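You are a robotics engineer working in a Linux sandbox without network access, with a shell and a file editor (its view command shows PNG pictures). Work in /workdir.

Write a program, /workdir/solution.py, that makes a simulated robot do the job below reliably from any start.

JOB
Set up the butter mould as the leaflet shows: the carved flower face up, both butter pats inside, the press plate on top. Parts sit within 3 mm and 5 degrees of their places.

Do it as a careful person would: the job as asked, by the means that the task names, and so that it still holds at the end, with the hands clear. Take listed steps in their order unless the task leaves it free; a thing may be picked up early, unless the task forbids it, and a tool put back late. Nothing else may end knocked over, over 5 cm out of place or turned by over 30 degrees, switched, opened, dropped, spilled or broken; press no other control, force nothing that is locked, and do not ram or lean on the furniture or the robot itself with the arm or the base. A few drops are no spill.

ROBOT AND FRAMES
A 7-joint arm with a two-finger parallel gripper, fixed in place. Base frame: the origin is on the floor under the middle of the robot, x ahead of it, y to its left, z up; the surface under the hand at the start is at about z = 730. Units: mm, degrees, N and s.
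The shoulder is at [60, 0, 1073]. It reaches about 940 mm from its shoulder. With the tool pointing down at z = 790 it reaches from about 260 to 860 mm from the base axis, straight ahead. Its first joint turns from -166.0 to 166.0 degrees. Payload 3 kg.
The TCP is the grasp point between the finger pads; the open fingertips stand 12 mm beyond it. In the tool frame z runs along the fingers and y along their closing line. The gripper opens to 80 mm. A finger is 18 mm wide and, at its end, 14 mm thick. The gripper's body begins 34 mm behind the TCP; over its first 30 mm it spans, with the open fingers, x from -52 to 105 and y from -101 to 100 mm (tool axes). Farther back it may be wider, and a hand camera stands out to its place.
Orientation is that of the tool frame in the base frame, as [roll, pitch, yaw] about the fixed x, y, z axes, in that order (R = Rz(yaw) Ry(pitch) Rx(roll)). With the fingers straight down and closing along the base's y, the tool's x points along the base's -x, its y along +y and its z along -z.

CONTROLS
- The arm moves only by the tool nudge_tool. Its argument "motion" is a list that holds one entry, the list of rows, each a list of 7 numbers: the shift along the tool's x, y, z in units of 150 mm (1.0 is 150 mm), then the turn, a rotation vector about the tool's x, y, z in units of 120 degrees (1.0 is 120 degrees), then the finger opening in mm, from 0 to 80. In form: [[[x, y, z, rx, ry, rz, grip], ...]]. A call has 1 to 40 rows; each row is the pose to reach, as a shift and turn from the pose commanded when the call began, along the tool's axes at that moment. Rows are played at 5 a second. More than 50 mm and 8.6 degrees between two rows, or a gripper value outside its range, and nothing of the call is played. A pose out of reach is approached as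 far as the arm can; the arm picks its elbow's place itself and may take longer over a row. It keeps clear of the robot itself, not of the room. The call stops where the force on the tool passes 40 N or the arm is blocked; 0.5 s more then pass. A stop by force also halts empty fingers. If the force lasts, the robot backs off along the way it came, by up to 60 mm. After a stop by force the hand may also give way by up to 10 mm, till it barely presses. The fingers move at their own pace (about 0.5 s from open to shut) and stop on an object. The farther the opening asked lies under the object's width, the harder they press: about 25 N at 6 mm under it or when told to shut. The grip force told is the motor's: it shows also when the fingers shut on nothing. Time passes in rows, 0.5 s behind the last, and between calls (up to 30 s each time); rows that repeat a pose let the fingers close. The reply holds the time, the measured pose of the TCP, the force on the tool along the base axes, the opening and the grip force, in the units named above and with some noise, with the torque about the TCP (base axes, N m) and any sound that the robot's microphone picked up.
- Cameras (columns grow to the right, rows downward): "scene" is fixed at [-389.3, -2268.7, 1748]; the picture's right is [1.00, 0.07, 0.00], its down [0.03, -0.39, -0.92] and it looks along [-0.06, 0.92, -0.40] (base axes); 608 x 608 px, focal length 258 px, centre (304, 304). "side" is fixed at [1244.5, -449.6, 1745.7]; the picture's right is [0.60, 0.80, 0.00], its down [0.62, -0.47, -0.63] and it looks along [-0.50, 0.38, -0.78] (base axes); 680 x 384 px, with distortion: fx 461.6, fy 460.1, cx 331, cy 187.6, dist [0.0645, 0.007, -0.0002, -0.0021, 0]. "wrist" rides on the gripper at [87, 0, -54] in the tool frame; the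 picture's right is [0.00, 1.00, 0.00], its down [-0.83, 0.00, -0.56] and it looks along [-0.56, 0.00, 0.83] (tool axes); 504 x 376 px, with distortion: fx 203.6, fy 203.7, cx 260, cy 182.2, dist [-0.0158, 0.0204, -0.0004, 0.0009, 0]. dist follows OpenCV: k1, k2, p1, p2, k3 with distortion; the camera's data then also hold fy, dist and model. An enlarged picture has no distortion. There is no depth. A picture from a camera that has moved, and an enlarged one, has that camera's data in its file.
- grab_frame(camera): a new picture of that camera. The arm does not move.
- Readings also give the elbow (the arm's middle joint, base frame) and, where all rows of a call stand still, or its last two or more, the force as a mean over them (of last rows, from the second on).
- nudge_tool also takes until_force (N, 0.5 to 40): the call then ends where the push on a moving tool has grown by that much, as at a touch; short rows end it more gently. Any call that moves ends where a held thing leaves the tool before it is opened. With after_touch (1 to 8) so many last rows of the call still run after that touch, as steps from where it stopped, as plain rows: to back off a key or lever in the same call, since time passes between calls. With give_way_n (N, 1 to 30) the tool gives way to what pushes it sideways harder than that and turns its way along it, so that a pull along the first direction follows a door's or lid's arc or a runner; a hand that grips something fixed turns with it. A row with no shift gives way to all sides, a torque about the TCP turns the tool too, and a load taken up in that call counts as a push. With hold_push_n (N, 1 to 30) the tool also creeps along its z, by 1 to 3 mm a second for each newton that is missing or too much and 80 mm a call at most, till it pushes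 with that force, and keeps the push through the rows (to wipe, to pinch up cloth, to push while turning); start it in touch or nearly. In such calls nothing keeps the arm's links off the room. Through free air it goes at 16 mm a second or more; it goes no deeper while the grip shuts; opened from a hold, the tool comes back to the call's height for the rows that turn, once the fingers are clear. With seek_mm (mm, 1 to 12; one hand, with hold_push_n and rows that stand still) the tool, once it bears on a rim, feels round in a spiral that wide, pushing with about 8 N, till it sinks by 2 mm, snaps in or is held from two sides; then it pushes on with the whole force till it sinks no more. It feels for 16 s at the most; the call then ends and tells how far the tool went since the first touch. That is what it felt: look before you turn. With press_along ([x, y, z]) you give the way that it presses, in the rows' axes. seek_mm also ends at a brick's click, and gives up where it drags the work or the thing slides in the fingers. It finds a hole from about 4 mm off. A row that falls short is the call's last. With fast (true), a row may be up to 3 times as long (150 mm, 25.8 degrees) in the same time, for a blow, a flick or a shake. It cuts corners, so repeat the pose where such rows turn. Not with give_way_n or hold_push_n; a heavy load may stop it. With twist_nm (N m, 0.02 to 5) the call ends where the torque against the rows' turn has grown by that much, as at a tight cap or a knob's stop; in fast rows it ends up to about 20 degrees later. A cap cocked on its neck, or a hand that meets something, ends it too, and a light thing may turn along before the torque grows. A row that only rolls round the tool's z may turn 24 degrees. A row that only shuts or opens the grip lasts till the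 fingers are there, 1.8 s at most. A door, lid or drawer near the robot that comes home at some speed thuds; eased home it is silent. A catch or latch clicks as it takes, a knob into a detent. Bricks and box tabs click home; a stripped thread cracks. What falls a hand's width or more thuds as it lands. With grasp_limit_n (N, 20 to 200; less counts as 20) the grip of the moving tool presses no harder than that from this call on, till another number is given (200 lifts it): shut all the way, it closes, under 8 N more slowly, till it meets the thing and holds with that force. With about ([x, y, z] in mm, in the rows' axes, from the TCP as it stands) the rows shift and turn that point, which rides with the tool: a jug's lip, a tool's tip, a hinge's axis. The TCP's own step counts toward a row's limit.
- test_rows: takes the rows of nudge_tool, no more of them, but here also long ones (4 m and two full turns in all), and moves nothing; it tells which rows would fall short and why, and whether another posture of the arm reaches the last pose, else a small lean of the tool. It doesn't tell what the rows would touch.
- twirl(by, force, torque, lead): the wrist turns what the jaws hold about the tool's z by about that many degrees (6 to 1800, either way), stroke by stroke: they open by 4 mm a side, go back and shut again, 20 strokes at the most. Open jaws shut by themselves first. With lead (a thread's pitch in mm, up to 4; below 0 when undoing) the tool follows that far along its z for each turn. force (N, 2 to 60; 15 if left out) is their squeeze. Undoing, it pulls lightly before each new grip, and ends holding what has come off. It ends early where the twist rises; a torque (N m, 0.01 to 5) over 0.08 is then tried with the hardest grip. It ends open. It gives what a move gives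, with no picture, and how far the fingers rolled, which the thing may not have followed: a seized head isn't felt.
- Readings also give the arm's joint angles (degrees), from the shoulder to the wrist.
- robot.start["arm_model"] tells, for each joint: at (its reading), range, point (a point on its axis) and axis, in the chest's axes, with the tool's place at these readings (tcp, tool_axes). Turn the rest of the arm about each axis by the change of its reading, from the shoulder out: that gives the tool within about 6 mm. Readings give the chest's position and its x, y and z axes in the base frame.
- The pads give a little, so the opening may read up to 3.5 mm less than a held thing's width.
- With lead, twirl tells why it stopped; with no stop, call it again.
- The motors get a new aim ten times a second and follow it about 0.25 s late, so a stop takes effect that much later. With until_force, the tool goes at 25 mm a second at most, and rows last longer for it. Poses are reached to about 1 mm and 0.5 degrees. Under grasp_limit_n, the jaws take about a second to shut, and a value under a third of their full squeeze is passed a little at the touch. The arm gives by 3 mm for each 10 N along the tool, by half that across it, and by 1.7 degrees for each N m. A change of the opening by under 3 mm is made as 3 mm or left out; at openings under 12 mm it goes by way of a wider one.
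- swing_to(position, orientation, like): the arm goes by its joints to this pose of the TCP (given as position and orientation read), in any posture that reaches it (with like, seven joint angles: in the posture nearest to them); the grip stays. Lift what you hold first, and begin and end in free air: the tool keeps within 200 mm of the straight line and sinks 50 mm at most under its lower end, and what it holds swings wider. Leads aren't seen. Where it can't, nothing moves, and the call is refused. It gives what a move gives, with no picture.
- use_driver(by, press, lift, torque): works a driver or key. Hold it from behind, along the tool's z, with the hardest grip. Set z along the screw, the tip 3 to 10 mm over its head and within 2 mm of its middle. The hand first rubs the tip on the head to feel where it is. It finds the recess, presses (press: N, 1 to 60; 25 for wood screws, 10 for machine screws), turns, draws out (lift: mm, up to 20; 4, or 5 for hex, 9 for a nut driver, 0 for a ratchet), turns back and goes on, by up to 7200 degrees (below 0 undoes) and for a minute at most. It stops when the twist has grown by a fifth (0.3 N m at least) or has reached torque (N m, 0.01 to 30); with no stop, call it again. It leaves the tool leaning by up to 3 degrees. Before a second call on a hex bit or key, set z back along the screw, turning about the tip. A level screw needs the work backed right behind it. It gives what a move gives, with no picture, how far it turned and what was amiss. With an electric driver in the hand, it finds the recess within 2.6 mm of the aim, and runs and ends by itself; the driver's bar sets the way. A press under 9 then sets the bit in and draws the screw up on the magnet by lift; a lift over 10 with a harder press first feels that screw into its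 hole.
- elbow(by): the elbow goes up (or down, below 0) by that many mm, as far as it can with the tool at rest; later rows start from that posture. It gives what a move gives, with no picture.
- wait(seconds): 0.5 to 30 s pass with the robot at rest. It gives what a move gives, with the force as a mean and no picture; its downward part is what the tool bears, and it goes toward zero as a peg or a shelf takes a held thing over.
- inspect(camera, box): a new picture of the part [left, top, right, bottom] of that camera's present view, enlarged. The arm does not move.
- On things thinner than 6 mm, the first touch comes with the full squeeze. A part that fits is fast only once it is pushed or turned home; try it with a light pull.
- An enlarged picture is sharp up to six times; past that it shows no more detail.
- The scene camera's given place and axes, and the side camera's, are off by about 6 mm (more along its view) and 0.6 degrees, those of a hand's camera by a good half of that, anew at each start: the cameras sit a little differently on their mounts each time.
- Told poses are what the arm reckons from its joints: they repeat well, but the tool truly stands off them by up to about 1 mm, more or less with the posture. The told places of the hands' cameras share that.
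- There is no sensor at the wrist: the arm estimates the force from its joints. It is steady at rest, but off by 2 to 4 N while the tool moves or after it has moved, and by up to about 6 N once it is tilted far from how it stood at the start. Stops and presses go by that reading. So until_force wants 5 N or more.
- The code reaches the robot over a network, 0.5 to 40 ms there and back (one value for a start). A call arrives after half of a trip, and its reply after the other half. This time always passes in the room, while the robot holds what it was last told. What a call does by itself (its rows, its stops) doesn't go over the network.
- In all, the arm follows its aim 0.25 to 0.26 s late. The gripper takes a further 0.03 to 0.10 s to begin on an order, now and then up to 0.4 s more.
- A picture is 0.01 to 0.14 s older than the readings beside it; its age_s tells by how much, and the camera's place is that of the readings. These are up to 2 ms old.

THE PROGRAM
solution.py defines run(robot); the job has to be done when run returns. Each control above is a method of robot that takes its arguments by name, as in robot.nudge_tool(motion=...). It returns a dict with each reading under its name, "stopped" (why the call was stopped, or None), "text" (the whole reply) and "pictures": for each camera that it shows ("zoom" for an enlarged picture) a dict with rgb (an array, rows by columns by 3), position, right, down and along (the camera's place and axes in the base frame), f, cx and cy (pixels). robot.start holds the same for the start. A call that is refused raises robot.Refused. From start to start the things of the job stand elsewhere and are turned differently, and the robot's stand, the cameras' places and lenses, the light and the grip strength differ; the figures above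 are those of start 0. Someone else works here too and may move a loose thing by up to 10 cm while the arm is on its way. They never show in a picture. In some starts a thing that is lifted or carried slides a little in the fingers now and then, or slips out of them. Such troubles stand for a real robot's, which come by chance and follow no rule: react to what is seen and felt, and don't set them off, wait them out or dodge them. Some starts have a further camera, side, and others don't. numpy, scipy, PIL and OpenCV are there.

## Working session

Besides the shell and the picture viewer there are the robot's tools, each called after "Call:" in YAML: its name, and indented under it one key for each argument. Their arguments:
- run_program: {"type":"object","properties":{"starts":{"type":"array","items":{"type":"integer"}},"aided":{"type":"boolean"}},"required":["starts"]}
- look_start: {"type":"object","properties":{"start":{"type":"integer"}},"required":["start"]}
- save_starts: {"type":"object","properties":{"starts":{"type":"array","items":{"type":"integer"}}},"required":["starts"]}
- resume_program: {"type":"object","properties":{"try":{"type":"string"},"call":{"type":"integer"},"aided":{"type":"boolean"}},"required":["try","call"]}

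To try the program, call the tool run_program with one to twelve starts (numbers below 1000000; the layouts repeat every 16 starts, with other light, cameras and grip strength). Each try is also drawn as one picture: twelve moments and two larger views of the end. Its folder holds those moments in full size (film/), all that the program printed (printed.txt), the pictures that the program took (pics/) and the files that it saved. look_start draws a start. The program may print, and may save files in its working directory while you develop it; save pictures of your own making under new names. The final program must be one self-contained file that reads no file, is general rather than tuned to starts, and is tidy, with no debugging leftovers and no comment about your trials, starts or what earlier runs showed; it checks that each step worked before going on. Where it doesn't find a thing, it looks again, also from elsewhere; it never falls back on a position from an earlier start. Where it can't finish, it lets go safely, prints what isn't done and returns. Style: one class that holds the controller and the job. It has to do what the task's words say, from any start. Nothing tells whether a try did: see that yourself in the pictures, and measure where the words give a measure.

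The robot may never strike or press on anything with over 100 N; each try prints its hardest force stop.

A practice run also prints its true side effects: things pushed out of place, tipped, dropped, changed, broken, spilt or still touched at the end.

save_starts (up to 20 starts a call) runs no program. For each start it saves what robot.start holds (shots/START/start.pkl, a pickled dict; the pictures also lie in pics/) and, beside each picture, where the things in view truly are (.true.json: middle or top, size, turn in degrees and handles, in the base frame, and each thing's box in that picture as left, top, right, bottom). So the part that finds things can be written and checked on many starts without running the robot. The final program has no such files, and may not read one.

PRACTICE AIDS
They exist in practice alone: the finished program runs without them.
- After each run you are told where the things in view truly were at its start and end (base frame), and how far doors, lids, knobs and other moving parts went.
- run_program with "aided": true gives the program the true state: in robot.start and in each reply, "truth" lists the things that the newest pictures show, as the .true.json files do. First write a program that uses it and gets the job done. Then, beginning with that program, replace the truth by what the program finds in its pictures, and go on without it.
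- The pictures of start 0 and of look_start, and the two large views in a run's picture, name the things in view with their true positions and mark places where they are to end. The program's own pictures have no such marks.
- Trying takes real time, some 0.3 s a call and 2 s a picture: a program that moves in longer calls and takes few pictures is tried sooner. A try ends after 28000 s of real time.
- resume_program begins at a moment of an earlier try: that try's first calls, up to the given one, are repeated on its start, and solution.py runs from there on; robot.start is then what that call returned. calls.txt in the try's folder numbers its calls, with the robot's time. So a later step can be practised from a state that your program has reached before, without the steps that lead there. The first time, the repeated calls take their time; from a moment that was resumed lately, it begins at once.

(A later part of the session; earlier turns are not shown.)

```bash
cd /workdir && sed -n 1,440p src/job.py
```

```text
# ---------------------------------------------------------------- the job

# The leaflet's steps, each with its seats in the mould's frame.
STEPS = {
    "flower": [shift(z=30)],
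    "side": [shift(0, 34, 20) @ turn("z", 180), shift(0, -34, 20)],
    "end": [shift(59.5 * s, 0, 30) for s in BOTH],
    "clamp": [shift(84 * s, 0, 60) for s in BOTH],
    "pat": [shift(26.5 * s, 0, 44) for s in BOTH],
    "press": [shift(z=86)],
}
NAMES = {"flower": "flower plate", "side": "side board", "end": "end board", "clamp": "clamp",
         "pat": "butter pat", "press": "press plate"}
COVERED_BY = {"flower": "side", "side": "clamp", "end": "press", "pat": "press"}

# How far a part may seem to be from its seat, in mm and degrees. Slots hold all but the last two in place.
# Each further check of a part allows a little more, lest noise in the measuring undo what is good.
TOLERANCE = {**dict.fromkeys(STEPS, (3.2, 4.2)), "pat": (2.0, 3.6), "press": (1.9, 3.6)}
SLACK = (0.0, 0.2, 0.4, 0.6, 0.7)

# How each part finds its way in: the sway along and across the mould, then stations over the seat as (along,
# across, height, tilt about x, tilt about y). A tilted part enters with one end, which then guides the other.
ENTRIES = {
    "flower": ((1.2, 1.2), [(0, 0, 9, 0, 0), (0, 0, 3, 0, 0)]),
    "side": ((0, 1.2), [(-3, -2.5, 21, 0, 3), (-3, 0, 17.5, 0, 3), (-3, 0, 11.5, 0, 3), (1.5, 0, 10, 0, 3),
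                        (1.5, 0, 6.5, 0, 0), (0, 0, 5.5, 0, 0)]),
    "end": ((1.5, 0), [(0, -1.5, 73, -6, 0), (0, -1.5, 66, -6, 0), (0, 1.2, 65, -6, 0), (0, 1.2, 60, -2, 0),
                       (0, 0, 57, 0, 0)]),
    "clamp": ((1.5, 0), [(0, 1, 42, -5, 0), (0, 1, 24, -5, 0), (0, -1, 23, -5, 0), (0, -1, 18, 0, 0),
                         (0, 0, 15, 0, 0), (0, 0, 8, 0, 0)]),
    "pat": ((0, 0), [(0, 0, 57, 0, 0), (0, 0, 48, 0, 0)]),
    "press": ((1.5, 1.2), [(0, 0, 14, 0, 0), (0, 0, 4, 0, 0)]),
}
PAT_FALL = 26.0
RACK_SLOTS = {"side": [shift(-255, y, 2) for y in (27, 83)], "end": [shift(x, -75, 2) for x in (-262, -318)]}

# The middles of the zones that are looked at, in the work board's frame: along the board, and on the table before it.
CENTRE = (0, -35, 25)
ZONES = [(x, y, 25) for y in (-35, -240) for x in (0, -270, 270)]

# The views that the camera is calibrated with: the last joint's angle, the sight's slant and the tool's pitch.
ALL_ROUND = ((0, 45, -20), (80, 50, -25), (70, 10, 15), (-90, 50, -25), (-90, 0, 25), (-175, 15, 0))

# A fit is beyond doubt if this share of its outline lies on edges, and it overrules a likelier one by this lead.
PLAIN, LEAD = 0.78, 0.12

# The arm creeps away from its base by about this much as it lands. That matters for the press plate, which has play.
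CREEP = 1.3

FIRM_SQUEEZE, SOFT_SQUEEZE = 8.0, 3.0
FIRM_PUSH, SOFT_PUSH = 8.0, 5.0
TOUCH, PATIENCE = 7.0, 20


def step_of(part):
    return list(STEPS).index(part.kind)


def way_in(kind, attempt):
    """A part's poses in its seat's frame from above the rim to just inside, with a sway that dies out.

    Later attempts sway wider and lead with the other end in turn.
    """
    sway, stations = (np.array(values, float) for values in ENTRIES[kind])
    if attempt % 2:
        stations *= (1, -1, 1, -1, 1) if stations[:, 3].any() else (-1, 1, 1, 1, -1)
    star = np.array([(0, 0), (1, 1), (0, 0), (-1, -1), (0, 0), (1, -1), (0, 0), (-1, 1)]) * min(1 + attempt / 4, 1.8)
    top, bottom = stations[[0, -1], 2]
    heights = np.arange(top, bottom, -0.25 if sway.any() else -5)
    steps = np.array([np.interp(-heights, -stations[:, 2], column) for column in stations.T]).T
    steps[:, :2] += np.resize(star, (len(heights), 2)) * sway * np.minimum((heights - bottom) / 2.5, 1)[:, None]
    return [*(from_step(np.r_[step, 0]) for step in steps), shift(z=bottom)]


class ButterMould:
    """Holds what is known of the work place, moves the arm and does the job.

    A step that goes wrong raises RuntimeError; the job then takes stock and goes on from what it sees.
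    """

    def __init__(self, robot):
        self.robot, start = robot, robot.start
        self.read(start)
        self.aim, self.opening = self.tool, 80.0
        picture = start["pictures"]["wrist"]
        self.optics = Record(f=picture["f"], centre=np.array([picture["cx"], picture["cy"]]),
                             size=np.array(picture["rgb"].shape[1::-1]))
        self.mount, self.mount_error = inverse(self.tool) @ camera_pose(picture), np.eye(4)
        self.lens = tuple(self.mount[:3, 3])
        self.shoulder = start["chest position"] + start["arm_model"]["point"][0] @ np.array(start["chest axes"])
        self.sole_tint = np.zeros(3, np.float32)
        self.board = self.leaflet = self.sole = self.held = self.grip = self.width = None
        self.parts, self.last_seen, self.earlier, self.failed_tools = [], {}, {}, []
        self.random = np.random.default_rng(0)

    # ------------------------------------------------------------ moving

    def read(self, reply):
        self.tool = pose(reply["position"], Rotation.from_euler("xyz", reply["orientation"], degrees=True).as_matrix())
        self.gap, self.swivel = reply["finger_gap"], reply["joint angles"][2]

    def play(self, path, gaps=(), **limits):
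        """Plays a short path in one call, at first with the given finger gaps. Returns whether a touch ended it."""
        rows = [[*(to_step(inverse(self.aim) @ at) / ([150] * 3 + [120] * 3)).tolist(), float(gap)]
                for at, gap in zip(path, [*gaps, *[self.opening] * len(path)])]
        reply = self.robot.nudge_tool(motion=[rows + rows[-1:]], **limits)
        self.read(reply)
        distance, angle = apart(path[-1], self.tool)
        trust = 1 if reply["stopped"] or distance > 2.5 or angle > 1.5 else 0.3
        self.aim = path[-1] @ from_step(trust * to_step(inverse(path[-1]) @ self.tool))
        empty = self.gap < self.opening + 1 and reply["grasp_force"] < 2
        if self.held and (empty or "left the tool" in str(reply["stopped"])):
            part, self.held = self.held, None
            self.lose(part, "slipped out of the fingers")
        if reply["stopped"] and "until_force" not in limits:
            raise RuntimeError(f"the arm was stopped: {reply['stopped']}")
        if not reply["stopped"] and "hold_push_n" not in limits and (distance > 10 or angle > 4):
            raise RuntimeError("the arm fell short of a pose")
        return bool(reply["stopped"])

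    def move(self, *targets, stride=35.0, **limits):
        """Goes straight from pose to pose. Returns whether a touch ended the way."""
        path = []
        for start, end in zip([self.aim, *targets], targets):
            path += route(start, end, self.shoulder, stride)
        return any(self.play(path[at:at + 20], **limits) for at in range(0, len(path), 20))

    def feel(self, *targets, force=TOUCH):
        """Moves slowly until a touch. Returns whether there was one."""
        return self.move(*targets, stride=6, until_force=force)

    def land(self, goal):
        """Goes down to a pose at which a touch is due, and gently on a little past it."""
        if not self.feel(shift(z=min(5, self.aim[2, 3] - goal[2, 3])) @ goal):
            self.move(goal, shift(z=-4) @ goal, stride=1.5, until_force=TOUCH)

    def outward(self):
        return unit((self.aim[:3, 3] - self.shoulder) * [1, 1, 0])

    def rise(self, height, stride=6):
        self.move(shift(z=height) @ self.aim, stride=stride)

    def set_opening(self, opening):
        self.opening = opening
        self.play([self.aim] * 4)

    def squeeze(self, opening):
        """Closes the fingers, over the last of the way in stages, so that they meet a part gently."""
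        gaps = [opening + spare for spare in (16, 12, 8, 4) if opening + spare < self.gap - 3]
        self.opening = opening
        self.play([self.aim] * (len(gaps) + 4), gaps)

    def cross(self, target):
        """Goes over everything in the way to a pose, or to a safe height above it."""
        points = hand_points(round(max(self.gap, self.opening)), self.lens)
        if self.held:
            points = np.vstack([points, carry(self.grip, self.held.shape.skin)])
        way = np.array([self.aim, *route(self.aim, target, self.shoulder, 12)])
        ground = widened(self.ground(self.held), 20)
        np.maximum(ground.heights, 54, out=ground.heights)
        safe = (way[:, 2, 3] - headroom(ground, way, points)).max() + (18 if self.held else 30)
        start, end = (shift(z=max(safe - at[2, 3], 0)) @ at for at in (self.aim, target))
        self.move(start, end, stride=25 if self.held else 40)
        if abs(self.swivel) > 20:
            self.read(self.robot.elbow(by=150))

    def travel(self, target):
        """Goes over everything in the way, and slowly down to a pose."""
        self.cross(target)
        if self.aim[2, 3] > target[2, 3] + 1.5 and self.feel(target):
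            raise RuntimeError("something was in the way")

    # ------------------------------------------------------------ what is known

    def bodies(self, *left_out):
        """Everything known to stand on the table."""
        known = [self.board, self.leaflet, self.sole, *self.parts]
        return [body for body in known if body and not any(body is other for other in left_out)]

    def ground(self, *left_out):
        return height_map(self.board.pose, self.bodies(*left_out))

    def seated(self, *kinds):
        return [part for part in self.parts if part.seat is not None and part.kind in kinds]

    def loose(self, *kinds):
        return [part for part in self.parts if part.seat is None and part.kind in kinds]

    def open_seats(self, kind):
        return [seat for seat in range(len(STEPS[kind])) if all(part.seat != seat for part in self.seated(kind))]

    def on_mould(self, part):
        points = carry(inverse(self.sole.pose) @ part.pose, part.shape.skin)
        return inside(points, box(-120, 120, -58, 58, 20, 300)[None]).any()

    def lacking(self):
        return [kind for kind, seats in STEPS.items() if sum(part.kind == kind for part in self.parts) < len(seats)]

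    def forget(self, part):
        self.parts = [other for other in self.parts if other is not part]
        self.last_seen[part.kind] = part.pose

    def lose(self, part, how):
        self.forget(part)
        raise RuntimeError(f"the {NAMES[part.kind]} {how}")

    def seat_pose(self, part, seat):
        """A seat's pose, turned the way that is nearest to how a part lies."""
        quarters = own_turns(part.kind, NEARLY_SAME["pat"] if part.kind == "pat" else [])
        places = [self.sole.pose @ STEPS[part.kind][seat] @ half @ quarter
                  for half, quarter in product(alike(part.kind), quarters)]
        return min(places, key=lambda place: apart(place, part.pose)[1])

    def misfit(self, part, seat):
        """How far a part is from a seat, in mm and degrees. Height counts less: views from above tell it poorly."""
        place = self.seat_pose(part, seat)
        way = middle_of(part) - carry(place, part.shape.middle)
        return np.array([np.linalg.norm(way * (1, 1, 0.6)), apart(place, part.pose)[1]])

    def note_seat(self, part):
        """Counts a part as seated if it lies within the tolerance of a seat that is open to it."""
        slack, part.seat = SLACK[min(part.checks, len(SLACK) - 1)], None
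        for seat in self.open_seats(part.kind):
            if (self.misfit(part, seat) - slack <= TOLERANCE[part.kind]).all():
                part.seat, part.pose = seat, self.seat_pose(part, seat)

    # ------------------------------------------------------------ seeing

    def view_of(self, picture):
        """A wrist picture made ready for fitting."""
        rgb, told = picture["rgb"].astype(np.float32), camera_pose(picture)
        red, green, blue = np.log(cv2.GaussianBlur(rgb, (0, 0), 1.2) + 4).transpose(2, 0, 1)
        hand = hand_boxes(self.gap, self.lens)[:-1] + [[-1.0], [1.0]]
        return Record(told=told, camera=told @ self.mount_error, f=picture["f"],
                      centre=np.array([picture["cx"], picture["cy"]]) - 0.5, image=cv2.GaussianBlur(rgb, (0, 0), 0.9),
                      tints=np.dstack([red + blue - 2 * green, blue - red, green]) - self.sole_tint,
                      hand=Record(pose=self.tool, shape=Record(boxes=hand, bounds=bounds_of(hand))))

    def look(self, *bodies, points=()):
        """A view from where the hand is, enlarged to hold just the given bodies and points."""
        points, size = [*points, *(corner for body in bodies for corner in corners_of(body))], self.optics.size
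        middle, half = size / 2, size / 2
        if points:
            self.optics.camera = self.tool @ self.mount @ self.mount_error
            pixels = np.clip(project(self.optics, points), 0, size)
            half = size / 2 * np.clip(((np.ptp(pixels, axis=0) + 40) / size).max(), 0.25, 1)
            middle = np.clip((pixels.min(0) + pixels.max(0)) / 2, half, size - half)
        frame = np.rint(np.r_[middle - half, middle + half]).astype(int).tolist()
        return self.view_of(self.robot.inspect(camera="wrist", box=frame)["pictures"]["zoom"])

    def sight(self, point, roll, slant):
        """The direction in which a point is seen at a slant, from a side given by the last joint's angle."""
        return carry(turn("yz", (-slant, heading(point - self.shoulder) - roll)), -UP)

    def face(self, point, roll, distance, slant, pitch=0):
        """Brings the camera to look at a point."""
        yaw, sight = turn("z", heading(point - self.shoulder) - roll), self.sight(point, roll, slant)
        tool = pose(point - distance * sight) @ yaw @ pose(rotation=DOWN) @ turn("y", pitch) @ inverse(pose(self.lens))
        ground, points = widened(self.ground(), 25), hand_points(80, self.lens)
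        np.maximum(ground.heights, 80, out=ground.heights)
        for _ in range(60):
            stretch = posture(tool, self.shoulder).stretch
            if not 260 < stretch < FULL_STRETCH - 25:
                tool = pose(np.sign(400 - stretch) * 10 * unit((tool[:3, 3] - self.shoulder) * [1, 1, 0])) @ tool
            elif headroom(ground, tool, points) < 30:
                tool = shift(z=10) @ tool
        self.opening = 80.0
        self.cross(tool)
        self.move(tool)

    def find_mould(self):
        """Finds the work board and the sole, and with the sole the camera's true place on the hand."""
        for bearing in (None, 0, 45, -45, 0):
            if bearing is None:
                view = self.view_of(self.robot.start["pictures"]["wrist"])
            else:
                lookout = turn("z", bearing) @ pose((400, 0, TABLE_HEIGHT + 380), DOWN)
                self.move(shift(z=lookout[2, 3] - self.aim[2, 3]) @ self.aim, lookout)
                view = self.look()
            board, match = find_work_board(view)
            if match < 0.08:
                continue
            self.board = Record(shape=WORK_BOARD, pose=board)
            self.leaflet = Record(shape=LEAFLET_ZONE, pose=board @ LEAFLET_PLACE)
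            self.face(board[:3, 3], 0, 400, 25)
            views = [self.look()]
            board = find_work_board(views[0])[0]
            sole = fit(views, SOLE, board @ shift(y=-10), (15, 15, 3, 0.5, 0.5, 3), [])
            if sole.support < 0.6:
                sole = find_shifted(views, SOLE, board, [])
            if sole.support < 0.6:
                continue
            for roll, slant, pitch in ALL_ROUND:
                self.face(carry(sole.pose, 30 * UP), roll, 260, slant, pitch)
                views.append(self.look(sole))
            result = calibrate(views[1:], sole.pose)
            if result:
                self.mount_error, sole.pose = result
                for view in views:
                    view.camera = view.told @ self.mount_error
                board = shift(z=sole.pose[2, 3] - board[2, 3]) @ board
                self.sole, self.board = sole, fit(views, WORK_BOARD, board, (8, 8, 0.05, 0.01, 0.01, 2), [sole])
                self.sole_tint = np.median(np.vstack(upward_tints(views, sole, [])), axis=0)
                return views
        raise RuntimeError("the mould's sole was not found")

    def find_leaflet(self, views):
        """Narrows the room kept for the leaflet to where it stands, if the views show that."""
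        guesses = [self.board.pose @ shift(x) for x in range(-80, 121, 40)]
        fits = [fit(views, LEAFLET, guess @ LEAFLET_PLACE, (15, 8, 0.5, 0.3, 0.3, 2), self.bodies(self.leaflet),
                    guess @ pose(LEAFLET_PLACE[:3, 3])) for guess in guesses]
        found = max(fits, key=lambda found: found.support)
        if found.support > 0.75 and found.points > 100:
            self.leaflet = found

    def see_mould(self, views, far=False):
        """Follows the sole, and all that sits on it, to where the views show it. Returns whether they do."""
        mould, back = [self.sole, *self.seated(*STEPS)], inverse(self.sole.pose)
        shape = joined([body.shape for body in mould], [back @ body.pose for body in mould])
        others = self.bodies(*mould)
        flat = self.board.pose @ from_step(to_step(inverse(self.board.pose) @ self.sole.pose) * [1, 1, 0, 0, 0, 1])
        for spread in ((1, 1, 0.5, 0.1, 0.1, 0.4), (6, 6, 0.5, 0.1, 0.1, 3)):
            found = fit(views, shape, flat, spread, others, flat)
            if found.support > 0.7:
                break
        if far and found.support < 0.65:
            found = find_shifted(views, shape, flat, others)
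        if found.support < 0.6:
            return False
        for body in mould:
            body.pose = found.pose @ back @ body.pose
        for view in views if len(views) > 1 else []:
            seen = fit([view], shape, found.pose, (1, 1, 1, 0.2, 0.2, 0.2), others)
            if seen.support > 0.7:
                view.camera = found.pose @ inverse(seen.pose) @ view.camera
        return True

    def level(self, part, views):
        """Lays a part's pose flat on what it stands on, if the views agree with that."""
        flat = levelled(part.pose, middle_of(part))
        foot, middle = corners_of(Record(shape=part.shape, pose=flat))[:, 2].min(), middle_of(part)
        if part.racked:
            lack = (self.board.pose @ RACK_SLOTS[part.kind][0])[2, 3] - foot
        else:
            lack = middle[2] - headroom(self.ground(part), np.eye(4), middle[None]) - foot
        if apart(flat, part.pose)[1] < 4.5 and -4 < lack < 7:
            spread = (2, 2, 0.3, 0.2, 0.2, 2) if part.racked else (2, 2, 0.03, 0.03, 0.03, 2)
            found = fit(views, part.shape, shift(z=lack) @ flat, spread, self.bodies(part), pose(middle))
            if found.support > part.support - (0.25 if lack > 0 else 0.1):
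                part.pose = found.pose

    def confirm(self, part, views, spread):
        """Fits a known part anew. Returns whether it is still there, or None if the views don't show it."""
        others = self.bodies(part)
        found = fit_part(part.kind, views, part.pose, spread, others)
        if found.points < 20:
            return None
        plain = found.support > PLAIN and found.points > 60
        if found.support < 0.6 or not plain and colour_match(part.kind, views, found, others) < 0.25:
            return False
        if part.kind == "flower" and not carving_agrees(views, found, others):
            return False
        part.pose, part.support = found.pose, found.support
        return True

    def find_racked(self, kind, views):
        """A board of a kind that stands in a slot of its rack and is not yet known; None if there is none."""
        slots = [self.board.pose @ slot for slot in RACK_SLOTS.get(kind, [])]
        slots = [slot for slot in slots if all(apart(slot, part.pose)[0] > 20 for part in self.parts)]
        return identify(kind, views, slots, (5, 5, 1, 1.5, 1.5, 2), self.bodies())

    def find_loose(self, kind, views, fallen):
        """The best fit of one more part of a kind, upright or if asked also fallen; None if there is none."""
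        bodies, groups = self.bodies(), []
        for view in views:
            add_depth(view, bodies)
        if kind not in RACK_SLOTS:
            maps = [evidence(kind, view, None) for view in views]
            groups += silhouettes(SHAPES[kind], views, maps, self.board.pose, False, self.random)
        if fallen:
            maps = [evidence(kind, view, view.earlier) for view in views]
            groups += silhouettes(SHAPES[kind], views, maps, self.board.pose, True, self.random)
            groups.append([self.sole.pose @ STEPS[kind][seat] for seat in self.open_seats(kind)])
            if kind in self.last_seen:
                groups.append([self.last_seen[kind]])
        finds = [identify(kind, views, guesses, (6, 6, 5, 5, 5, 6), bodies) for guesses in groups]
        for found in [found for found in finds if found and found.support < PLAIN]:
            along = np.eye(3)[np.ptp(found.shape.bounds, axis=0).argmax()]
            guesses = [found.pose @ pose(share * along * np.ptp(found.shape.bounds, axis=0))
                       for share in np.linspace(-0.45, 0.45, 19)]
            finds.append(identify(kind, views, guesses, (6, 6, 3, 2, 2, 2), bodies))
        return max(filter(None, finds), key=lambda found: found.score, default=None)

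    def discover(self, scans, fallen=True, least_support=0.0):
        """Looks in the views of some zones for the parts that are lacking, if asked also for fallen ones."""
        views = [*chain(*scans.values())]
        for kind in ("side", "end", "pat", "clamp", "flower", "press"):
            while kind in self.lacking():
                racked = self.find_racked(kind, views)
                found = racked or self.find_loose(kind, views, fallen)
                if not found or found.support < least_support:
                    break
                if kind == "end" and abs(found.pose[2, 1]) > abs(found.pose[2, 2]):
                    found.pose = quarter_turned(found)
                vars(found).update(kind=kind, racked=found is racked, seat=None, aside=False, checks=0)
                self.parts.append(found)
                self.level(found, views)
                self.note_seat(found)

    def scan(self, zone):
        """Wide views of a zone from three sides. In the centre, an enlarged view of the mould follows each."""
        views, square = [], carry(self.board.pose, zone + lattice((-200, 200), (-200, 200), [0]))
        for roll in (70, -15, -110):
            self.face(square.mean(0), roll, 340, 20)
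            views.append(self.look(points=square))
            if zone == CENTRE:
                views.append(self.look(self.sole, *filter(self.on_mould, self.parts)))
        for view, earlier in zip_longest(views, self.earlier.get(zone, [])):
            view.earlier = earlier
        return views

    def remember(self, scans):
        """Keeps the views of some zones to tell later what has changed there, provided that all they show is known."""
        if not self.lacking():
            for view in chain(*scans.values()):
                add_depth(view, self.bodies())
                view.earlier = None
            self.earlier.update(scans)

    def scan_mould(self):
        """Scans the centre and follows the mould to where it stands. A part that is lacking may lie over it."""
        for _ in range(2):
            views = self.scan(CENTRE)
            if self.see_mould(views[1::2]):
                return views
            self.see_mould(views[::2], far=True)
        if not self.lacking():
            raise RuntimeError("the mould was not found")
```

```bash
cd /workdir && sed -n 441,868p src/job.py
```

```text
        return views

    def first_survey(self):
        """Finds the mould, the parts and the leaflet."""
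        views = self.find_mould()
        scans = {zone: self.scan(zone) for zone in ZONES[:3]}
        self.discover(scans, fallen=False)
        self.find_leaflet([*views, *chain(*scans.values())])
        self.remember(scans)

    def survey(self, near):
        """Takes stock anew: at the mould, and then zone by zone, from a point outwards, until no part is lacking.

        A doubtful find counts only if no zone shows a better one.
        """
        scans = {CENTRE: self.scan_mould()}
        near = carry(inverse(self.board.pose), near)
        zones = sorted(ZONES, key=lambda zone: np.linalg.norm(near - zone) - zone[1])
        for zone in zones:
            scans[zone] = scans.get(zone) or self.scan(zone)
            self.check_loose(carry(self.board.pose, zone), scans[zone])
            self.discover(scans, least_support=PLAIN)
            if zone == zones[0] and not self.check_built(scans[CENTRE][1::2]):
                self.discover(scans, least_support=PLAIN)
            if not self.lacking():
                break
        self.discover(scans)
        self.remember(scans)
        for part in self.loose("end"):
            if not part.racked:
                self.read_grain(part)

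    def read_grain(self, part):
        """Looks at the face of a fallen end board, whose grain tells its width from its height."""
        middle = middle_of(part)
        roll, slant = max(product(range(-135, 91, 45), (20, 50)),
                          key=lambda way: abs(self.sight(middle, *way) @ part.pose[:3, 0]))
        self.face(middle, roll, 170, slant, 25 - slant)
        views = [self.look(part)]
        if self.confirm(part, views, (3, 3, 2, 2, 2, 2)) and not grain_agrees(views[0], part, self.bodies(part)):
            part.pose = quarter_turned(part)

    def check_loose(self, middle, views):
        """Measures the loose parts round a point anew, and forgets those that are no longer there."""
        for part in self.loose(*STEPS):
            if np.linalg.norm(middle_of(part) - middle) < 260 and not self.on_mould(part):
                there = self.confirm(part, views, (3, 3, 2, 2, 2, 3))
                if there:
                    self.level(part, views)
                elif there is False:
                    self.forget(part)

    def check_built(self, views):
        """Checks each part on the mould that others don't cover. Returns whether all of them are still there."""
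        built, count = sorted(filter(self.on_mould, self.parts), key=step_of, reverse=True), len(self.parts)
        for part in built:
            if part.seat is None or all(other.kind != COVERED_BY.get(part.kind) for other in built):
                self.check_part(part, views)
        return len(self.parts) == count

    def check_mould(self):
        """Looks the mould over from three sides."""
        views = self.scan_mould()
        self.check_built(views[1::2])
        self.remember({CENTRE: views})

    def check_part(self, part, views):
        """Measures a part that was put in its seat, and notes whether it sits there."""
        place, others = part.pose, self.bodies(part)
        there = self.confirm(part, views, (2, 2, 1.5, 2, 2, 2))
        if there is False or there and part.support < 0.75:
            found = identify(part.kind, views, [place], (6, 6, 6, 7, 7, 6), others)
            if found and (not there or found.support > max(part.support + LEAD, 0.82)):
                part.pose, part.support = found.pose, found.support
            elif not there:
                self.forget(part)
        self.note_seat(part)
        part.checks += 1

    def see_grip(self, view):
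        """Measures how the held part lies in the hand.

        A view tells little along its sight, least of a board seen edge-on, so a wide slip counts only if it shows.
        """
        part, others = self.held, self.bodies(self.held)
        shape, spreads = part.shape, np.array([(1.2, 0.6, 1.2, 0.4, 1.2, 0.4), (6, 0.6, 6, 0.4, 10, 0.4)])
        if part.kind == "end" and abs(self.grip[1, 0]) > 0.9:
            spreads[0, [0, 4]] = 0.3
        if part.kind == "press":
            spreads[:, [3, 5]] = 1.5
        if part.kind == "pat":
            spreads[0] = 4, 0.6, 4, 0.03, 0.03, 0.4
            give = np.abs(self.grip[1, :3]) * (self.width - self.gap - 0.3) / 2
            shape = make_shape(shape.bounds + [give, -give], bevel=shape.bevel)
        found, slipped = (fit([view], shape, self.tool @ self.grip, spread, others, self.tool) for spread in spreads)
        if slipped.support > found.support + LEAD and seen_shift(view, found, slipped.pose, others) > 3:
            found = slipped
        if found.support < 0.5:
            raise RuntimeError(f"the {NAMES[part.kind]} could not be made out in the hand")
        part.pose, self.grip = found.pose, inverse(self.tool) @ found.pose

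    def true_seat(self, kind, seat, view):
        """A seat's pose, fitted to the side boards where a view shows them."""
        nominal = self.sole.pose @ STEPS[kind][seat]
        if kind in ("flower", "side"):
            return nominal
        along = [STEPS[kind][seat][0, 3]] if kind in ("end", "clamp") else [-59.5, 59.5]
        meant, seen = [], []
        for board in self.seated("side"):
            others = self.bodies(board)
            found = fit([view], board.shape, board.pose, (0.7, 0.7, 0.3, 0.5, 0.1, 0.3), others)
            if found.support < 0.6:
                found = fit([view], board.shape, board.pose, (0.7, 0.5, 0.3, 1.3, 0.1, 0.3), others, board.pose)
            if found.points > 60 and found.support < 0.45:
                raise RuntimeError("a side board is out of place")
            points = [(x * STEPS["side"][board.seat][0, 0], 0, 76) for x in along]
            meant += list(carry(board.pose, points))
            seen += list(carry(found.pose, points))
        meant, seen = (np.array(points)[:, :2] @ [1, 1j] for points in (meant, seen))
        angle = np.angle(np.vdot(meant - meant.mean(), seen - seen.mean()), deg=True)
        return (shift(seen.mean().real, seen.mean().imag) @ turn("z", angle)
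                @ shift(-meant.mean().real, -meant.mean().imag) @ nominal)

    def see_work(self, seat):
        """Measures the held part and its seat in one picture. Returns the seat's pose; None if the mould has gone."""
        self.held.pose = self.tool @ self.grip
        view = self.look(self.held, self.sole)
        self.see_grip(view)
        return self.true_seat(self.held.kind, seat, view) if self.see_mould([view]) else None

    def seek_mould(self):
        """Looks for the mould from higher up, with a part in the hand."""
        views = []
        self.rise(80, stride=15)
        for back in (0, 90):
            self.cross(pose(-back * self.outward()) @ self.aim)
            self.held.pose = self.tool @ self.grip
            views.append(self.look())
        if not self.see_mould(views, far=True):
            raise RuntimeError("the mould is no longer where it was")

    # ------------------------------------------------------------ taking and putting down

    def plan(self, part, targets):
        return plan_transfer(part, targets, self.ground(part), self.shoulder, self.lens, self.failed_tools)

    def look_closely(self, part, tool):
        """Measures a part from above a pose of the tool. If it fits much worse than before, it has been moved."""
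        self.opening = 80.0
        self.travel(shift(z=corners_of(part)[:, 2].max() + 55 - tool[2, 3]) @ tool)
        views, before = [self.look(part)], part.support
        if not self.confirm(part, views, (4, 4, 2, 3, 3, 3)) or part.support < 0.75 * before:
            self.lose(part, "is no longer where it was")
        if part.kind == "pat" and not self.on_mould(part):
            found = best_fit(part.kind, views, [part.pose], (1.5, 1.5, 1, 1, 1, 1), self.bodies(part))
            part.pose = found.pose if found else part.pose
        self.level(part, views)

    def pick(self, part, plan, targets):
        """Looks at a part from close by, takes it and lifts it. Returns the plan as carried out, if one is left."""
        name = NAMES[part.kind]
        for _ in range(3):
            self.look_closely(part, plan.tool)
            earlier, plan = plan, self.plan(part, targets)
            if not plan:
                return None
            if (apart(earlier.tool, plan.tool) < (25, 20)).all():
                break
        away = way_out(plan.tool[:3, 1])
        above = pose((corners_of(part)[:, 2].max() + 30 - plan.tool[2, 3]) * away) @ plan.tool
        if apart(earlier.tool, plan.tool)[1] > 20:
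            self.cross(above)
        self.set_opening(plan.opening)
        self.failed_tools.append(plan.tool)
        if self.feel(above, plan.tool) and apart(self.tool, plan.tool)[0] > 2.5:
            raise RuntimeError(f"the hand met something on its way to the {name}")
        self.squeeze(plan.width - (SOFT_SQUEEZE if part.kind == "pat" else FIRM_SQUEEZE))
        if not -4 < self.gap - plan.width < 3:
            self.set_opening(plan.opening)
            raise RuntimeError(f"the fingers missed the {name}")
        self.failed_tools.pop()
        self.grip = from_step(to_step(inverse(self.tool) @ plan.tool) * [1, 0, 1, 0, 1, 0]) @ inverse(plan.grip)
        self.held, self.width, part.racked, part.aside = part, plan.width, False, False
        self.move(pose(18 * away) @ self.aim, stride=4)
        return plan

    def let_go(self, opening):
        """Opens the fingers, draws them out from under the part if need be, and lifts the hand."""
        part, self.held = self.held, None
        part.pose = self.tool @ self.grip
        self.set_opening(opening)
        retreat = np.array([self.aim @ shift(z=-back) for back in range(0, 61, 5)])
        free = headroom(height_map(self.board.pose, [part]), retreat, hand_points(opening, self.lens)) > -3
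        if not free[0]:
            self.move(retreat[min(free.argmax() + 1, 12) if free.any() else -1], stride=6)
        self.rise(max(corners_of(part)[:, 2].max() + 20 - self.aim[2, 3], 2))
        self.opening = 80.0
        self.rise(45, stride=15)

    def set_down(self, target, release):
        """Stands the held part on a free spot and checks that it stays there."""
        part = self.held
        self.travel(shift(z=25) @ target @ inverse(self.grip))
        part.pose = self.tool @ self.grip
        self.see_grip(self.look(part))
        if not self.feel(shift(z=15) @ target @ inverse(self.grip)):
            self.land(target @ inverse(self.grip))
        self.let_go(release)
        part.aside = True
        views = [self.look(part)]
        if not self.confirm(part, views, (4, 4, 3, 3, 3, 4)):
            self.lose(part, "did not stay where it was put")
        self.level(part, views)

    def carry_aside(self, part, stances):
        """Takes a part to a free spot in one of some stances. Returns whether there was a way."""
        targets = handy_places(part, stances, self.ground(part), self.shoulder, self.lens)
        plan = self.plan(part, targets)
        plan = plan and self.pick(part, plan, targets)
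        if plan:
            self.set_down(plan.target, plan.release)
        return plan is not None

    def slide(self, part, target=None):
        """Slides a low part with the fingertips, to a target or into the open. Returns whether that was of use."""
        for looked in (False, True):
            plan = plan_slide(part, self.ground(part), self.shoulder, self.lens, target)
            if not plan:
                return False
            if not looked:
                self.look_closely(part, plan.way[0])
        self.set_opening(plan.opening)
        if self.feel(*(shift(z=height) @ plan.way[0] for height in (25, 2.5))):
            raise RuntimeError(f"the hand met something on its way to the {NAMES[part.kind]}")
        for stretch in ([plan.way[0]] * 6, *np.array_split(plan.way, len(plan.way) // 20 + 1)):
            self.play(shift(z=self.aim[2, 3] - plan.way[0][2, 3]) @ stretch, press_along=(-self.aim[2, :3]).tolist(),
                      hold_push_n=SOFT_PUSH if part.kind == "pat" else FIRM_PUSH)
            if not -6 < plan.way[0][2, 3] - self.tool[2, 3] < plan.sinking + 6:
                break
        self.rise(20 + plan.sinking)
        self.opening = 80.0
        self.rise(50, stride=15)
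        views = [self.look(*(Record(shape=part.shape, pose=place) for place in plan.places))]
        found = identify(part.kind, views, plan.places, (8, 8, 1, 1, 1, 6), self.bodies(part))
        if not found:
            self.lose(part, "was not seen after sliding it")
        distance = distance_between(part, found)
        part.pose, part.support = found.pose, found.support
        self.level(part, views)
        return target is not None or distance > 4

    def make_way(self, part):
        """Brings a part that can't go straight to its seat one step nearer to that."""
        choices = [] if part.aside and upright(part) else [[np.eye(4)]]
        if len(next_stances(part)) > 1:
            choices.append(next_stances(part))
        if not upright(part) and not part.aside:
            choices.append([stance_of(part)])
        if any(self.carry_aside(part, stances) for stances in choices) or self.slide(part):
            return
        for other in sorted(self.loose(*STEPS), key=lambda other: distance_between(part, other)):
            if 0 < distance_between(part, other) < 170 and not other.racked and not other.aside:
                if self.carry_aside(other, [stance_of(other)]) or self.slide(other):
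                    return
        self.lose(part, "can't be taken as it lies")

    def free_hand(self):
        """Puts down what is held, or opens the fingers a little, and lifts the hand."""
        part = self.held
        if not part:
            self.set_opening(min(self.gap + 8, 80))
            self.rise(max(TABLE_HEIGHT + 170 - self.aim[2, 3], 5), stride=10)
            return
        part.pose = self.tool @ self.grip
        ground = self.ground(part)
        places = spare_places(part, [stance_of(part)], ground, self.shoulder)
        plan = best_placing(part.shape, inverse(self.grip)[None], 0, self.width, places, with_margins(ground),
                            self.shoulder, self.lens)
        if np.isfinite(plan.cost):
            self.set_down(plan.target, plan.release)
        else:
            self.feel(shift(z=TABLE_HEIGHT - self.aim[2, 3]) @ self.aim)
            self.let_go(min(self.width + 8, 80))

    # ------------------------------------------------------------ building

    def seat_targets(self, kind, seat):
        lift = shift(z=PAT_FALL if kind == "pat" else 0)
        return [lift @ self.sole.pose @ STEPS[kind][seat] @ turned for turned in alike(kind)]

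    def choose(self, kind):
        """The next part of a kind, its seat and the plan to take it there, such that the other is served well too."""
        loose, seats = self.loose(kind), self.open_seats(kind)
        if not loose:
            raise RuntimeError(f"no {NAMES[kind]} was found")
        plans = {(index, seat): self.plan(part, self.seat_targets(kind, seat)) if upright(part) else None
                 for (index, part), seat in product(enumerate(loose), seats)}
        costs = {pair: plan.cost if plan else 100 for pair, plan in plans.items()}
        pairs = min((list(enumerate(order)) for order in permutations(seats, len(loose))),
                    key=lambda pairs: sum(costs[pair] for pair in pairs))
        index, seat = min(pairs, key=lambda pair: (not self.on_mould(loose[pair[0]]), costs[pair]))
        return loose[index], seat, plans[index, seat]

    def insert(self, plan, seat):
        """Works the held part into its seat and lowers it; backs out and tries anew where it catches."""
        part, kind = self.held, self.held.kind
        turned = min(alike(kind), key=lambda turned: apart(self.sole.pose @ STEPS[kind][seat] @ turned, plan.target)[1])
        place = None
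        for attempt in range(6):
            way = [at @ turned for at in way_in(kind, attempt)]
            above = shift(z=max(32 - ENTRIES[kind][1][0][2], 15)) @ way[0]
            if place is None:
                self.cross(self.sole.pose @ STEPS[kind][seat] @ above @ inverse(self.grip))
                place = self.see_work(seat)
            if place is None:
                self.seek_mould()
                continue
            for at in (above, way[0]):
                if place is not None and not self.feel(place @ at @ inverse(self.grip)):
                    place = self.see_work(seat)
            if place is not None and not self.feel(*(place @ at @ inverse(self.grip) for at in way), force=2 * TOUCH):
                place = self.see_work(seat)
                entered = place is not None and (apart(place @ way[-1], part.pose) < 2.8).all()
                if entered and self.lower(place @ turned, seat, plan.release):
                    return
            depth = (self.sole.pose @ STEPS[kind][seat] @ above - self.aim @ self.grip)[2, 3]
            self.rise(max(depth, 3), stride=4)
        raise RuntimeError(f"the {NAMES[kind]} would not go in")

    def guide_down(self, goal, seat):
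        """Takes an end board down its grooves in stages, each time away from a side board that it makes lean.

        Returns the tool's goal, so corrected.
        """
        for height in (52, 32, 14):
            if self.feel(shift(z=height) @ goal):
                break
            place, middle = self.see_work(seat), self.sole.pose @ STEPS["end"][seat]
            if place is not None:
                lean = 2 * (inverse(middle) @ place)[1, 3] / SHAPES["side"].bounds[1, 2]
                goal = pose(-lean * (height + 18) * middle[:3, 1]) @ goal
        return goal

    def lower(self, place, seat, release):
        """Lowers the held part to a place, a pat as far as the fingers can follow. Returns whether it got there."""
        if self.held.kind == "pat":
            tool = levelled(place, place[:3, 3]) @ inverse(self.grip)
            ground = widened(self.ground(self.held), 1)
            goal = shift(z=1.5 - headroom(ground, tool, hand_points(release, self.lens))) @ tool
            self.feel(goal)
        else:
            way = (place - self.aim @ self.grip)[:3, 3]
            goal = pose(way - CREEP * self.outward() if self.held.kind == "press" else way * UP) @ self.aim
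            self.land(self.guide_down(goal, seat) if self.held.kind == "end" else goal)
        return self.tool[2, 3] - goal[2, 3] < 2.5

    def check_placed(self, part, seat):
        """Looks whether a part sits in its seat."""
        part.pose = self.seat_pose(part, seat)
        self.check_mould()
        if part.seat is None:
            raise RuntimeError(f"the {NAMES[part.kind]} does not sit in its place")

    def advance(self, kind):
        """Puts one more part of a kind in its place, or makes way for that."""
        for part, seat in product(self.loose(kind), self.open_seats(kind)):
            place = self.seat_pose(part, seat)
            sunk = kind == "pat" and abs(middle_of(part)[2] - carry(place, part.shape.middle)[2]) < 2.5
            if sunk and upright(part) and self.misfit(part, seat)[0] < 29 and self.slide(part, place):
                return self.check_placed(part, seat)
        for part in sorted(filter(self.on_mould, self.parts), key=step_of, reverse=True):
            if part.kind != kind and (part.seat is None or (kind, part.kind) == ("side", "end")):
                part.seat = None
                self.make_way(part)
                return self.check_mould()
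        part, seat, plan = self.choose(kind)
        plan = plan and self.pick(part, plan, self.seat_targets(kind, seat))
        if not plan:
            return self.make_way(part)
        self.insert(plan, seat)
        self.let_go(plan.release)
        return self.check_placed(part, seat)

    def undone(self):
        return [kind for kind in STEPS if self.open_seats(kind)]

    def build(self, near):
        """Takes stock and does the steps that are left."""
        if not self.sole:
            self.first_survey()
        if self.lacking() or near is not None:
            self.survey(self.tool[:3, 3] if near is None else near)
        for _ in range(30):
            if not self.undone():
                return
            self.advance(self.undone()[0])
        raise RuntimeError("the work makes no headway")

    def work(self):
        """Does the job, going on after setbacks, and leaves the hand empty and clear."""
        near = None
        for _ in range(PATIENCE):
            try:
                if self.held or self.aim[2, 3] < TABLE_HEIGHT + 165:
                    self.free_hand()
                self.build(near)
                break
            except (RuntimeError, self.robot.Refused) as setback:
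                print(f"Setback: {setback}.")
                near = self.tool[:3, 3]
        self.withdraw()
        if self.undone():
            print("Not done:", ", ".join(NAMES[kind] for kind in self.undone()))
        else:
            print("The butter mould is set up.")

    def withdraw(self):
        for _ in range(3):
            try:
                self.free_hand()
                if not self.held:
                    return
            except (RuntimeError, self.robot.Refused) as setback:
                print(f"Setback: {setback}.")


def run(robot):
    ButterMould(robot).work()
```

```bash
cd /workdir && sed -n 110,200p runs/042_start4014/log.txt | cut -c1-220; sed -n 55,70p runs/042_start4014/calls.txt | cut -c1-400
```

```text
> find_loose press  False t=87 call=57 cpu=74
      fit#59 press v 8..19 [374.48 144.47  -0.18  -0.12  -1.14  65.68] d [-0.95  0.27  0.6   2.09  0.37  0.53] s=0.86 e=0.45 n=488
      fit#60 press v 8..19 [339.31 130.91   2.68   3.84  -4.93 157.12] d [-0.34  0.27  0.4  -0.09  0.14  0.2 ] s=0.48 e=0.59 n=536
      fit#61 press v 8..19 [339.35 130.86   2.49   3.78  -4.36 156.95] d [-0.36 -0.04 -0.22 -0.31 -0.17 -0.03] s=0.48 e=0.56 n=528
< find_loose press [374.48 144.47  -0.18  -0.12  -1.14  65.68] mid [763.12 430.88 749.37] s=0.86 c=0.99 e=0.45 n=488
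      fit#62 press v 8..19 [374.35 144.62  -0.86   0.05   0.1   65.84] d [ 0.22  0.06  0.01 -0.   -0.01  0.16] s=0.86 e=0.50 n=487
      fit#63 leaflet v 1..19 [-79.88 178.06  -7.46 -29.92  -0.16  -0.8 ] d [ 0.59 -3.14  1.13  0.11 -0.04 -0.87] s=0.69 e=0.57 n=728
      fit#64 leaflet v 1..19 [-27.69 177.88  -7.85 -30.1    0.28  -0.33] d [12.79 -3.15  0.78 -0.07  0.26 -0.3 ] s=0.67 e=0.61 n=785
      fit#65 leaflet v 1..19 [ 21.35 176.89  -7.13 -29.74  -0.09  -0.83] d [21.83 -4.42  0.98  0.28  0.04 -0.88] s=0.86 e=0.57 n=786
      fit#66 leaflet v 1..19 [ 21.05 176.44  -6.35 -29.48   0.48  -0.19] d [-18.48  -5.2    1.44   0.54   0.42  -0.12] s=0.92 e=0.47 n=785
      fit#67 leaflet v 1..19 [ 74.17 177.23  -8.3  -30.03   0.88   0.25] d [-5.35 -3.6   0.23 -0.01  0.69  0.4 ] s=0.63 e=0.56 n=770
      fit#68 leaflet v 1..19 [112.46 177.12  -8.7  -30.15   0.99   0.35] d [-7.06 -3.54 -0.11 -0.13  0.76  0.53] s=0.63 e=0.56 n=767
< first_survey 
   side [-254.81   37.06    2.64   -0.06   -0.02   -0.05] seat=None racked=True
   side [-254.74   92.91    2.31   -0.04   -0.13   -0.11] seat=None racked=True
   end [-262.21  -65.19    2.69   -0.07    0.16   -0.11] seat=None racked=True
   end [-318.38  -65.06    2.44   -0.02    0.28    0.14] seat=None racked=True
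   pat [ 221.06 -122.08   -0.43   -0.01    0.11    9.11] seat=None racked=False
   pat [189.91   6.96  -0.41  -0.05   0.1  -25.03] seat=None racked=False
   clamp [ 300.13  -50.16   -0.61   -0.18   -0.04 -179.84] seat=None racked=False
   clamp [ 349.47  -50.22   -0.73   -0.16   -0.04 -179.97] seat=None racked=False
   flower [  37.13  125.83   -0.17   -0.19    0.02 -177.26] seat=None racked=False
   press [374.35 144.62  -0.86   0.05   0.1   65.84] seat=None racked=False
> advance flower t=87 call=57 cpu=87
< plan none
> make_way flower t=87 call=57 cpu=87
> carry_aside flower  t=87 call=57 cpu=87
< plan none
< carry_aside False
> slide flower t=87 call=57 cpu=87
    play 16 [ 37.48 131.97 102.39] err [-0.55 -0.44 -0.13] gap=80.0 g=0.1 F=[-1.9, -0.8, -2.5] str=666 J=[69, 58, -19, 71, 20, 40, -1] 
    play 6 u [ 37.2  131.32  68.7 ] err [ 0.17 -0.19  0.12] gap=80.0 g=0.1 F=[-0.4, -0.1, -1.2] str=669 J=[68, 61, -18, 69, 20, 37, -1] 
      fit#69 flower v [20] [  37.07  125.44    0.59   -0.28    0.49 -177.17] d [ 0.08  0.39  0.76 -0.3  -0.05  0.09] s=0.98 e=0.10 n=144
      fit#70 flower v [20] [  37.18  126.06   -0.19   -0.17   -0.02 -177.33] d [-0.13 -0.66  0.01 -0.01  0.   -0.16] s=0.99 e=0.36 n=110
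    play 4 [ 37.13 131.39  68.8 ] err [ 0.02 -0.07  0.01] gap=50.0 g=0.0 F=[0.9, -0.9, -1.1] str=670 J=[68, 61, -18, 69, 20, 38, -1] 
    play 7 u [ 37.27 131.16  30.29] err [ 0.47 -0.27 -0.2 ] gap=50.0 g=0.0 F=[-1.1, 0.3, -0.8] str=676 J=[67, 66, -17, 66, 20, 36, 0] 
    play 6 p h [ 37.05 131.37  28.1 ] err [ 0.83 -0.07  2.  ] gap=50.0 g=0.1 F=[-0.1, 0.1, -1.1] str=676 J=[67, 66, -16, 66, 20, 35, 0] stopped in row 4: the force on the tool passed its limit at 
! slide: RuntimeError('the arm was stopped: stopped in row 4: the force on the tool passed its limit at 40 N (the readings are from after the stop); the commanded pose is now the measured one')
! make_way: RuntimeError('the arm was stopped: stopped in row 4: the force on the tool passed its limit at 40 N (the readings are from after the stop); the commanded pose is now the measured one')
! advance: RuntimeError('the arm was stopped: stopped in row 4: the force on the tool passed its limit at 40 N (the readings are from after the stop); the commanded pose is now the measured one')
! build: RuntimeError('the arm was stopped: stopped in row 4: the force on the tool passed its limit at 40 N (the readings are from after the stop); the commanded pose is now the measured one')
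> free_hand t=130 call=63 cpu=89
    play 4 [ 36.98 131.44  28.1 ] err [-0.07  0.07  0.02] gap=58.0 g=0.2 F=[-0.1, 0.5, -1.9] str=676 J=[67, 66, -16, 66, 20, 35, 0] 
    play 14 [ 36.45 132.   159.8 ] err [-0.48  0.8   0.44] gap=58.0 g=0.2 F=[0.4, -0.9, -2.7] str=664 J=[68, 52, -18, 72, 16, 44, 1] 
> build  t=136 call=65 cpu=89
> survey  t=136 call=65 cpu=89
    play 10 [-24.17 -42.39 290.39] err [ 0.4  -0.44  0.69] gap=80.0 g=0.0 F=[0.5, -0.3, -1.0] str=583 J=[92, 22, -33, 98, 14, 63, 64] 
    play 1 [-24.59 -41.69 291.19] err [ 0.32  0.38 -0.11] gap=80.0 g=0.0 F=[1.2, -0.4, -0.7] str=585 J=[75, 20, -13, 98, 5, 62, 70] 
    play 12 [ 14.51 -50.1  290.62] err [-0.46  0.41  0.39] gap=80.0 g=0.0 F=[0.2, -0.7, -1.6] str=566 J=[63, 16, -3, 103, 1, 61, -16] 
    play 1 [ 14.44 -50.17 290.52] err [-0.44  0.51  0.49] gap=80.0 g=0.0 F=[0.5, -1.0, -1.5] str=566 J=[63, 16, -3, 103, 1, 61, -16] 
    play 13 [ 24.48  -7.6  290.58] err [0.04 0.16 0.39] gap=80.0 g=0.1 F=[0.2, -0.9, -2.2] str=603 J=[52, 23, 7, 93, -3, 64, -111] 
    play 1 [ 24.41  -7.67 290.78] err [-0.06  0.17  0.19] gap=80.0 g=0.1 F=[0.2, -1.2, -2.3] str=603 J=[52, 23, 7, 93, -3, 64, -111] 
      fit#71 mould v [22, 24, 26] d [-0.2   0.04  0.53 -0.03 -0.09  0.01] s=0.96 e=0.40 n=1029
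      fit#72 mould v [22] d [ 0.01  0.02 -0.02  0.04 -0.03 -0.03] s=0.92 e=0.48 n=340
      fit#73 mould v [24] d [-0.02  0.17 -0.26 -0.08  0.04  0.04] s=0.98 e=0.33 n=356
      fit#74 mould v [26] d [-0.02 -0.2  -0.13  0.03 -0.05 -0.01] s=0.99 e=0.38 n=316
      fit#75 pat v 21..26 [ 220.51 -121.59    0.11    0.59    0.48    9.36] d [-0.63  0.67  1.04  0.58  0.35  0.26] s=1.00 e=0.15 n=221
      fit#76 pat v 21..26 [ 221.3  -122.2    -0.95    0.04    0.09    9.04] d [ 0.56 -0.52  0.01  0.   -0.   -0.32] s=1.00 e=0.30 n=138
      fit#77 pat v 21..26 [189.42   6.55   0.92  -0.36  -0.22 -25.57] d [-0.48 -0.59  1.72 -0.3  -0.38 -0.53] s=1.00 e=0.23 n=285
      fit#78 pat v 21..26 [190.29   7.28  -0.82   0.01   0.1  -24.59] d [ 0.61  0.92  0.01  0.   -0.    0.99] s=0.97 e=0.55 n=172
      fit#79 flower v 21..26 [  36.96  125.86    0.62   -0.51    3.03 -177.15] d [ 0.44  0.14  1.12 -1.92 -0.19  0.16] s=0.93 e=0.28 n=690
      fit#80 flower v 21..26 [  37.01  126.09   -0.49   -0.14    0.1  -177.29] d [-0.04 -0.46  0.03 -0.03 -0.   -0.11] s=0.95 e=0.55 n=626
< survey 
   side [-254.61   37.06    2.15   -0.     -0.04   -0.06] seat=None racked=True
   side [-254.52   92.92    1.88    0.01   -0.15   -0.12] seat=None racked=True
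   end [-262.03  -65.18    2.09   -0.01    0.15   -0.12] seat=None racked=True
   end [-318.2   -65.04    1.83    0.04    0.27    0.13] seat=None racked=True
   pat [ 221.3  -122.2    -0.95    0.04    0.09    9.04] seat=None racked=False
   pat [190.29   7.28  -0.82   0.01   0.1  -24.59] seat=None racked=False
   clamp [ 300.31  -50.25   -1.02   -0.16    0.05 -179.85] seat=None racked=False
   clamp [ 349.66  -50.32   -1.12   -0.14    0.05 -179.98] seat=None racked=False
   flower [  37.01  126.09   -0.49   -0.14    0.1  -177.29] seat=None racked=False
   press [374.57 144.51  -1.05   0.09   0.05  65.83] seat=None racked=False
> advance flower t=150 call=78 cpu=90
< plan none
> make_way flower t=150 call=78 cpu=90
> carry_aside flower  t=150 call=78 cpu=90
< plan none
< carry_aside False
> slide flower t=150 call=78 cpu=91
    play 19 [ 36.89 130.91 102.69] err [ 0.67  0.06 -0.19] gap=80.0 g=0.1 F=[-0.6, 0.2, -0.4] str=667 J=[65, 56, -13, 71, 13, 39, 2] 
    play 6 u [ 37.18 131.56  68.59] err [ 0.06 -0.32 -0.08] gap=80.0 g=0.1 F=[1.3, -0.9, -1.1] str=671 J=[64, 60, -12, 69, 13, 37, 2] 
      fit#81 flower v [27] [  37.16  125.47   -0.07   -0.23    0.56 -177.2 ] d [-0.12  0.63  0.42 -0.3  -0.05  0.1 ] s=0.99 e=0.06 n=110
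      fit#82 flower v [27] [  37.17  125.87   -0.51   -0.14    0.06 -177.27] d [-0.02 -0.44  0.01 -0.01 -0.   -0.07] s=0.99 e=0.23 n=110
    play 4 [ 37.11 131.49  68.69] err [ 0.08 -0.15 -0.17] gap=50.0 g=0.0 F=[1.8, -0.7, -1.0] str=671 J=[64, 60, -12, 69, 13, 37, 2] 
    play 7 u [ 36.84 131.16  29.59] err [0.34 0.13 0.25] gap=50.0 g=0.1 F=[0.7, 0.1, -1.1] str=675 J=[65, 65, -13, 67, 15, 34, 2] 
    play 6 p h [ 36.62 131.52  27.79] err [0.43 0.32 1.99] gap=50.0 g=0.0 F=[-2.9, -5.1, 7.8] str=675 J=[65, 65, -13, 67, 15, 34, 2] 
    play 13 p h [129.82 125.99  27.54] err [-1.16  0.87  1.89] gap=50.0 g=0.0 F=[-0.7, 0.1, 7.6] str=661 J=[62, 63, -17, 73, 17, 32, 10] 
    play 12 p h [220.68 118.13  27.49] err [0.28 3.29 0.92] gap=48.8 g=0.0 F=[-1.4, 4.4, 5.7] str=654 J=[59, 62, -21, 76, 19, 32, 18] 
    play 4 [224.1  116.43  40.28] err [ 1.88 -3.79  6.95] gap=50.0 g=0.0 F=[0.4, -2.1, -2.8] str=651 J=[59, 60, -21, 77, 19, 33, 17] 
    play 4 [224.04 115.97  89.88] err [ 0.53 -0.07  0.27] gap=80.0 g=0.0 F=[1.2, -0.1, -2.2] str=644 J=[60, 54, -22, 80, 18, 36, 18] 
55 86.3 s nudge_tool
56 87.3 s nudge_tool
57 87.3 s inspect
58 122.0 s nudge_tool
59 124.1 s nudge_tool
60 124.1 s inspect
61 126.4 s nudge_tool
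62 128.7 s nudge_tool
63 129.8 s nudge_tool
64 131.5 s nudge_tool
65 135.8 s nudge_tool
66 138.7 s nudge_tool
67 140.0 s elbow
68 140.9 s nudge_tool
69 140.9 s inspect
70 141.0 s inspect
```

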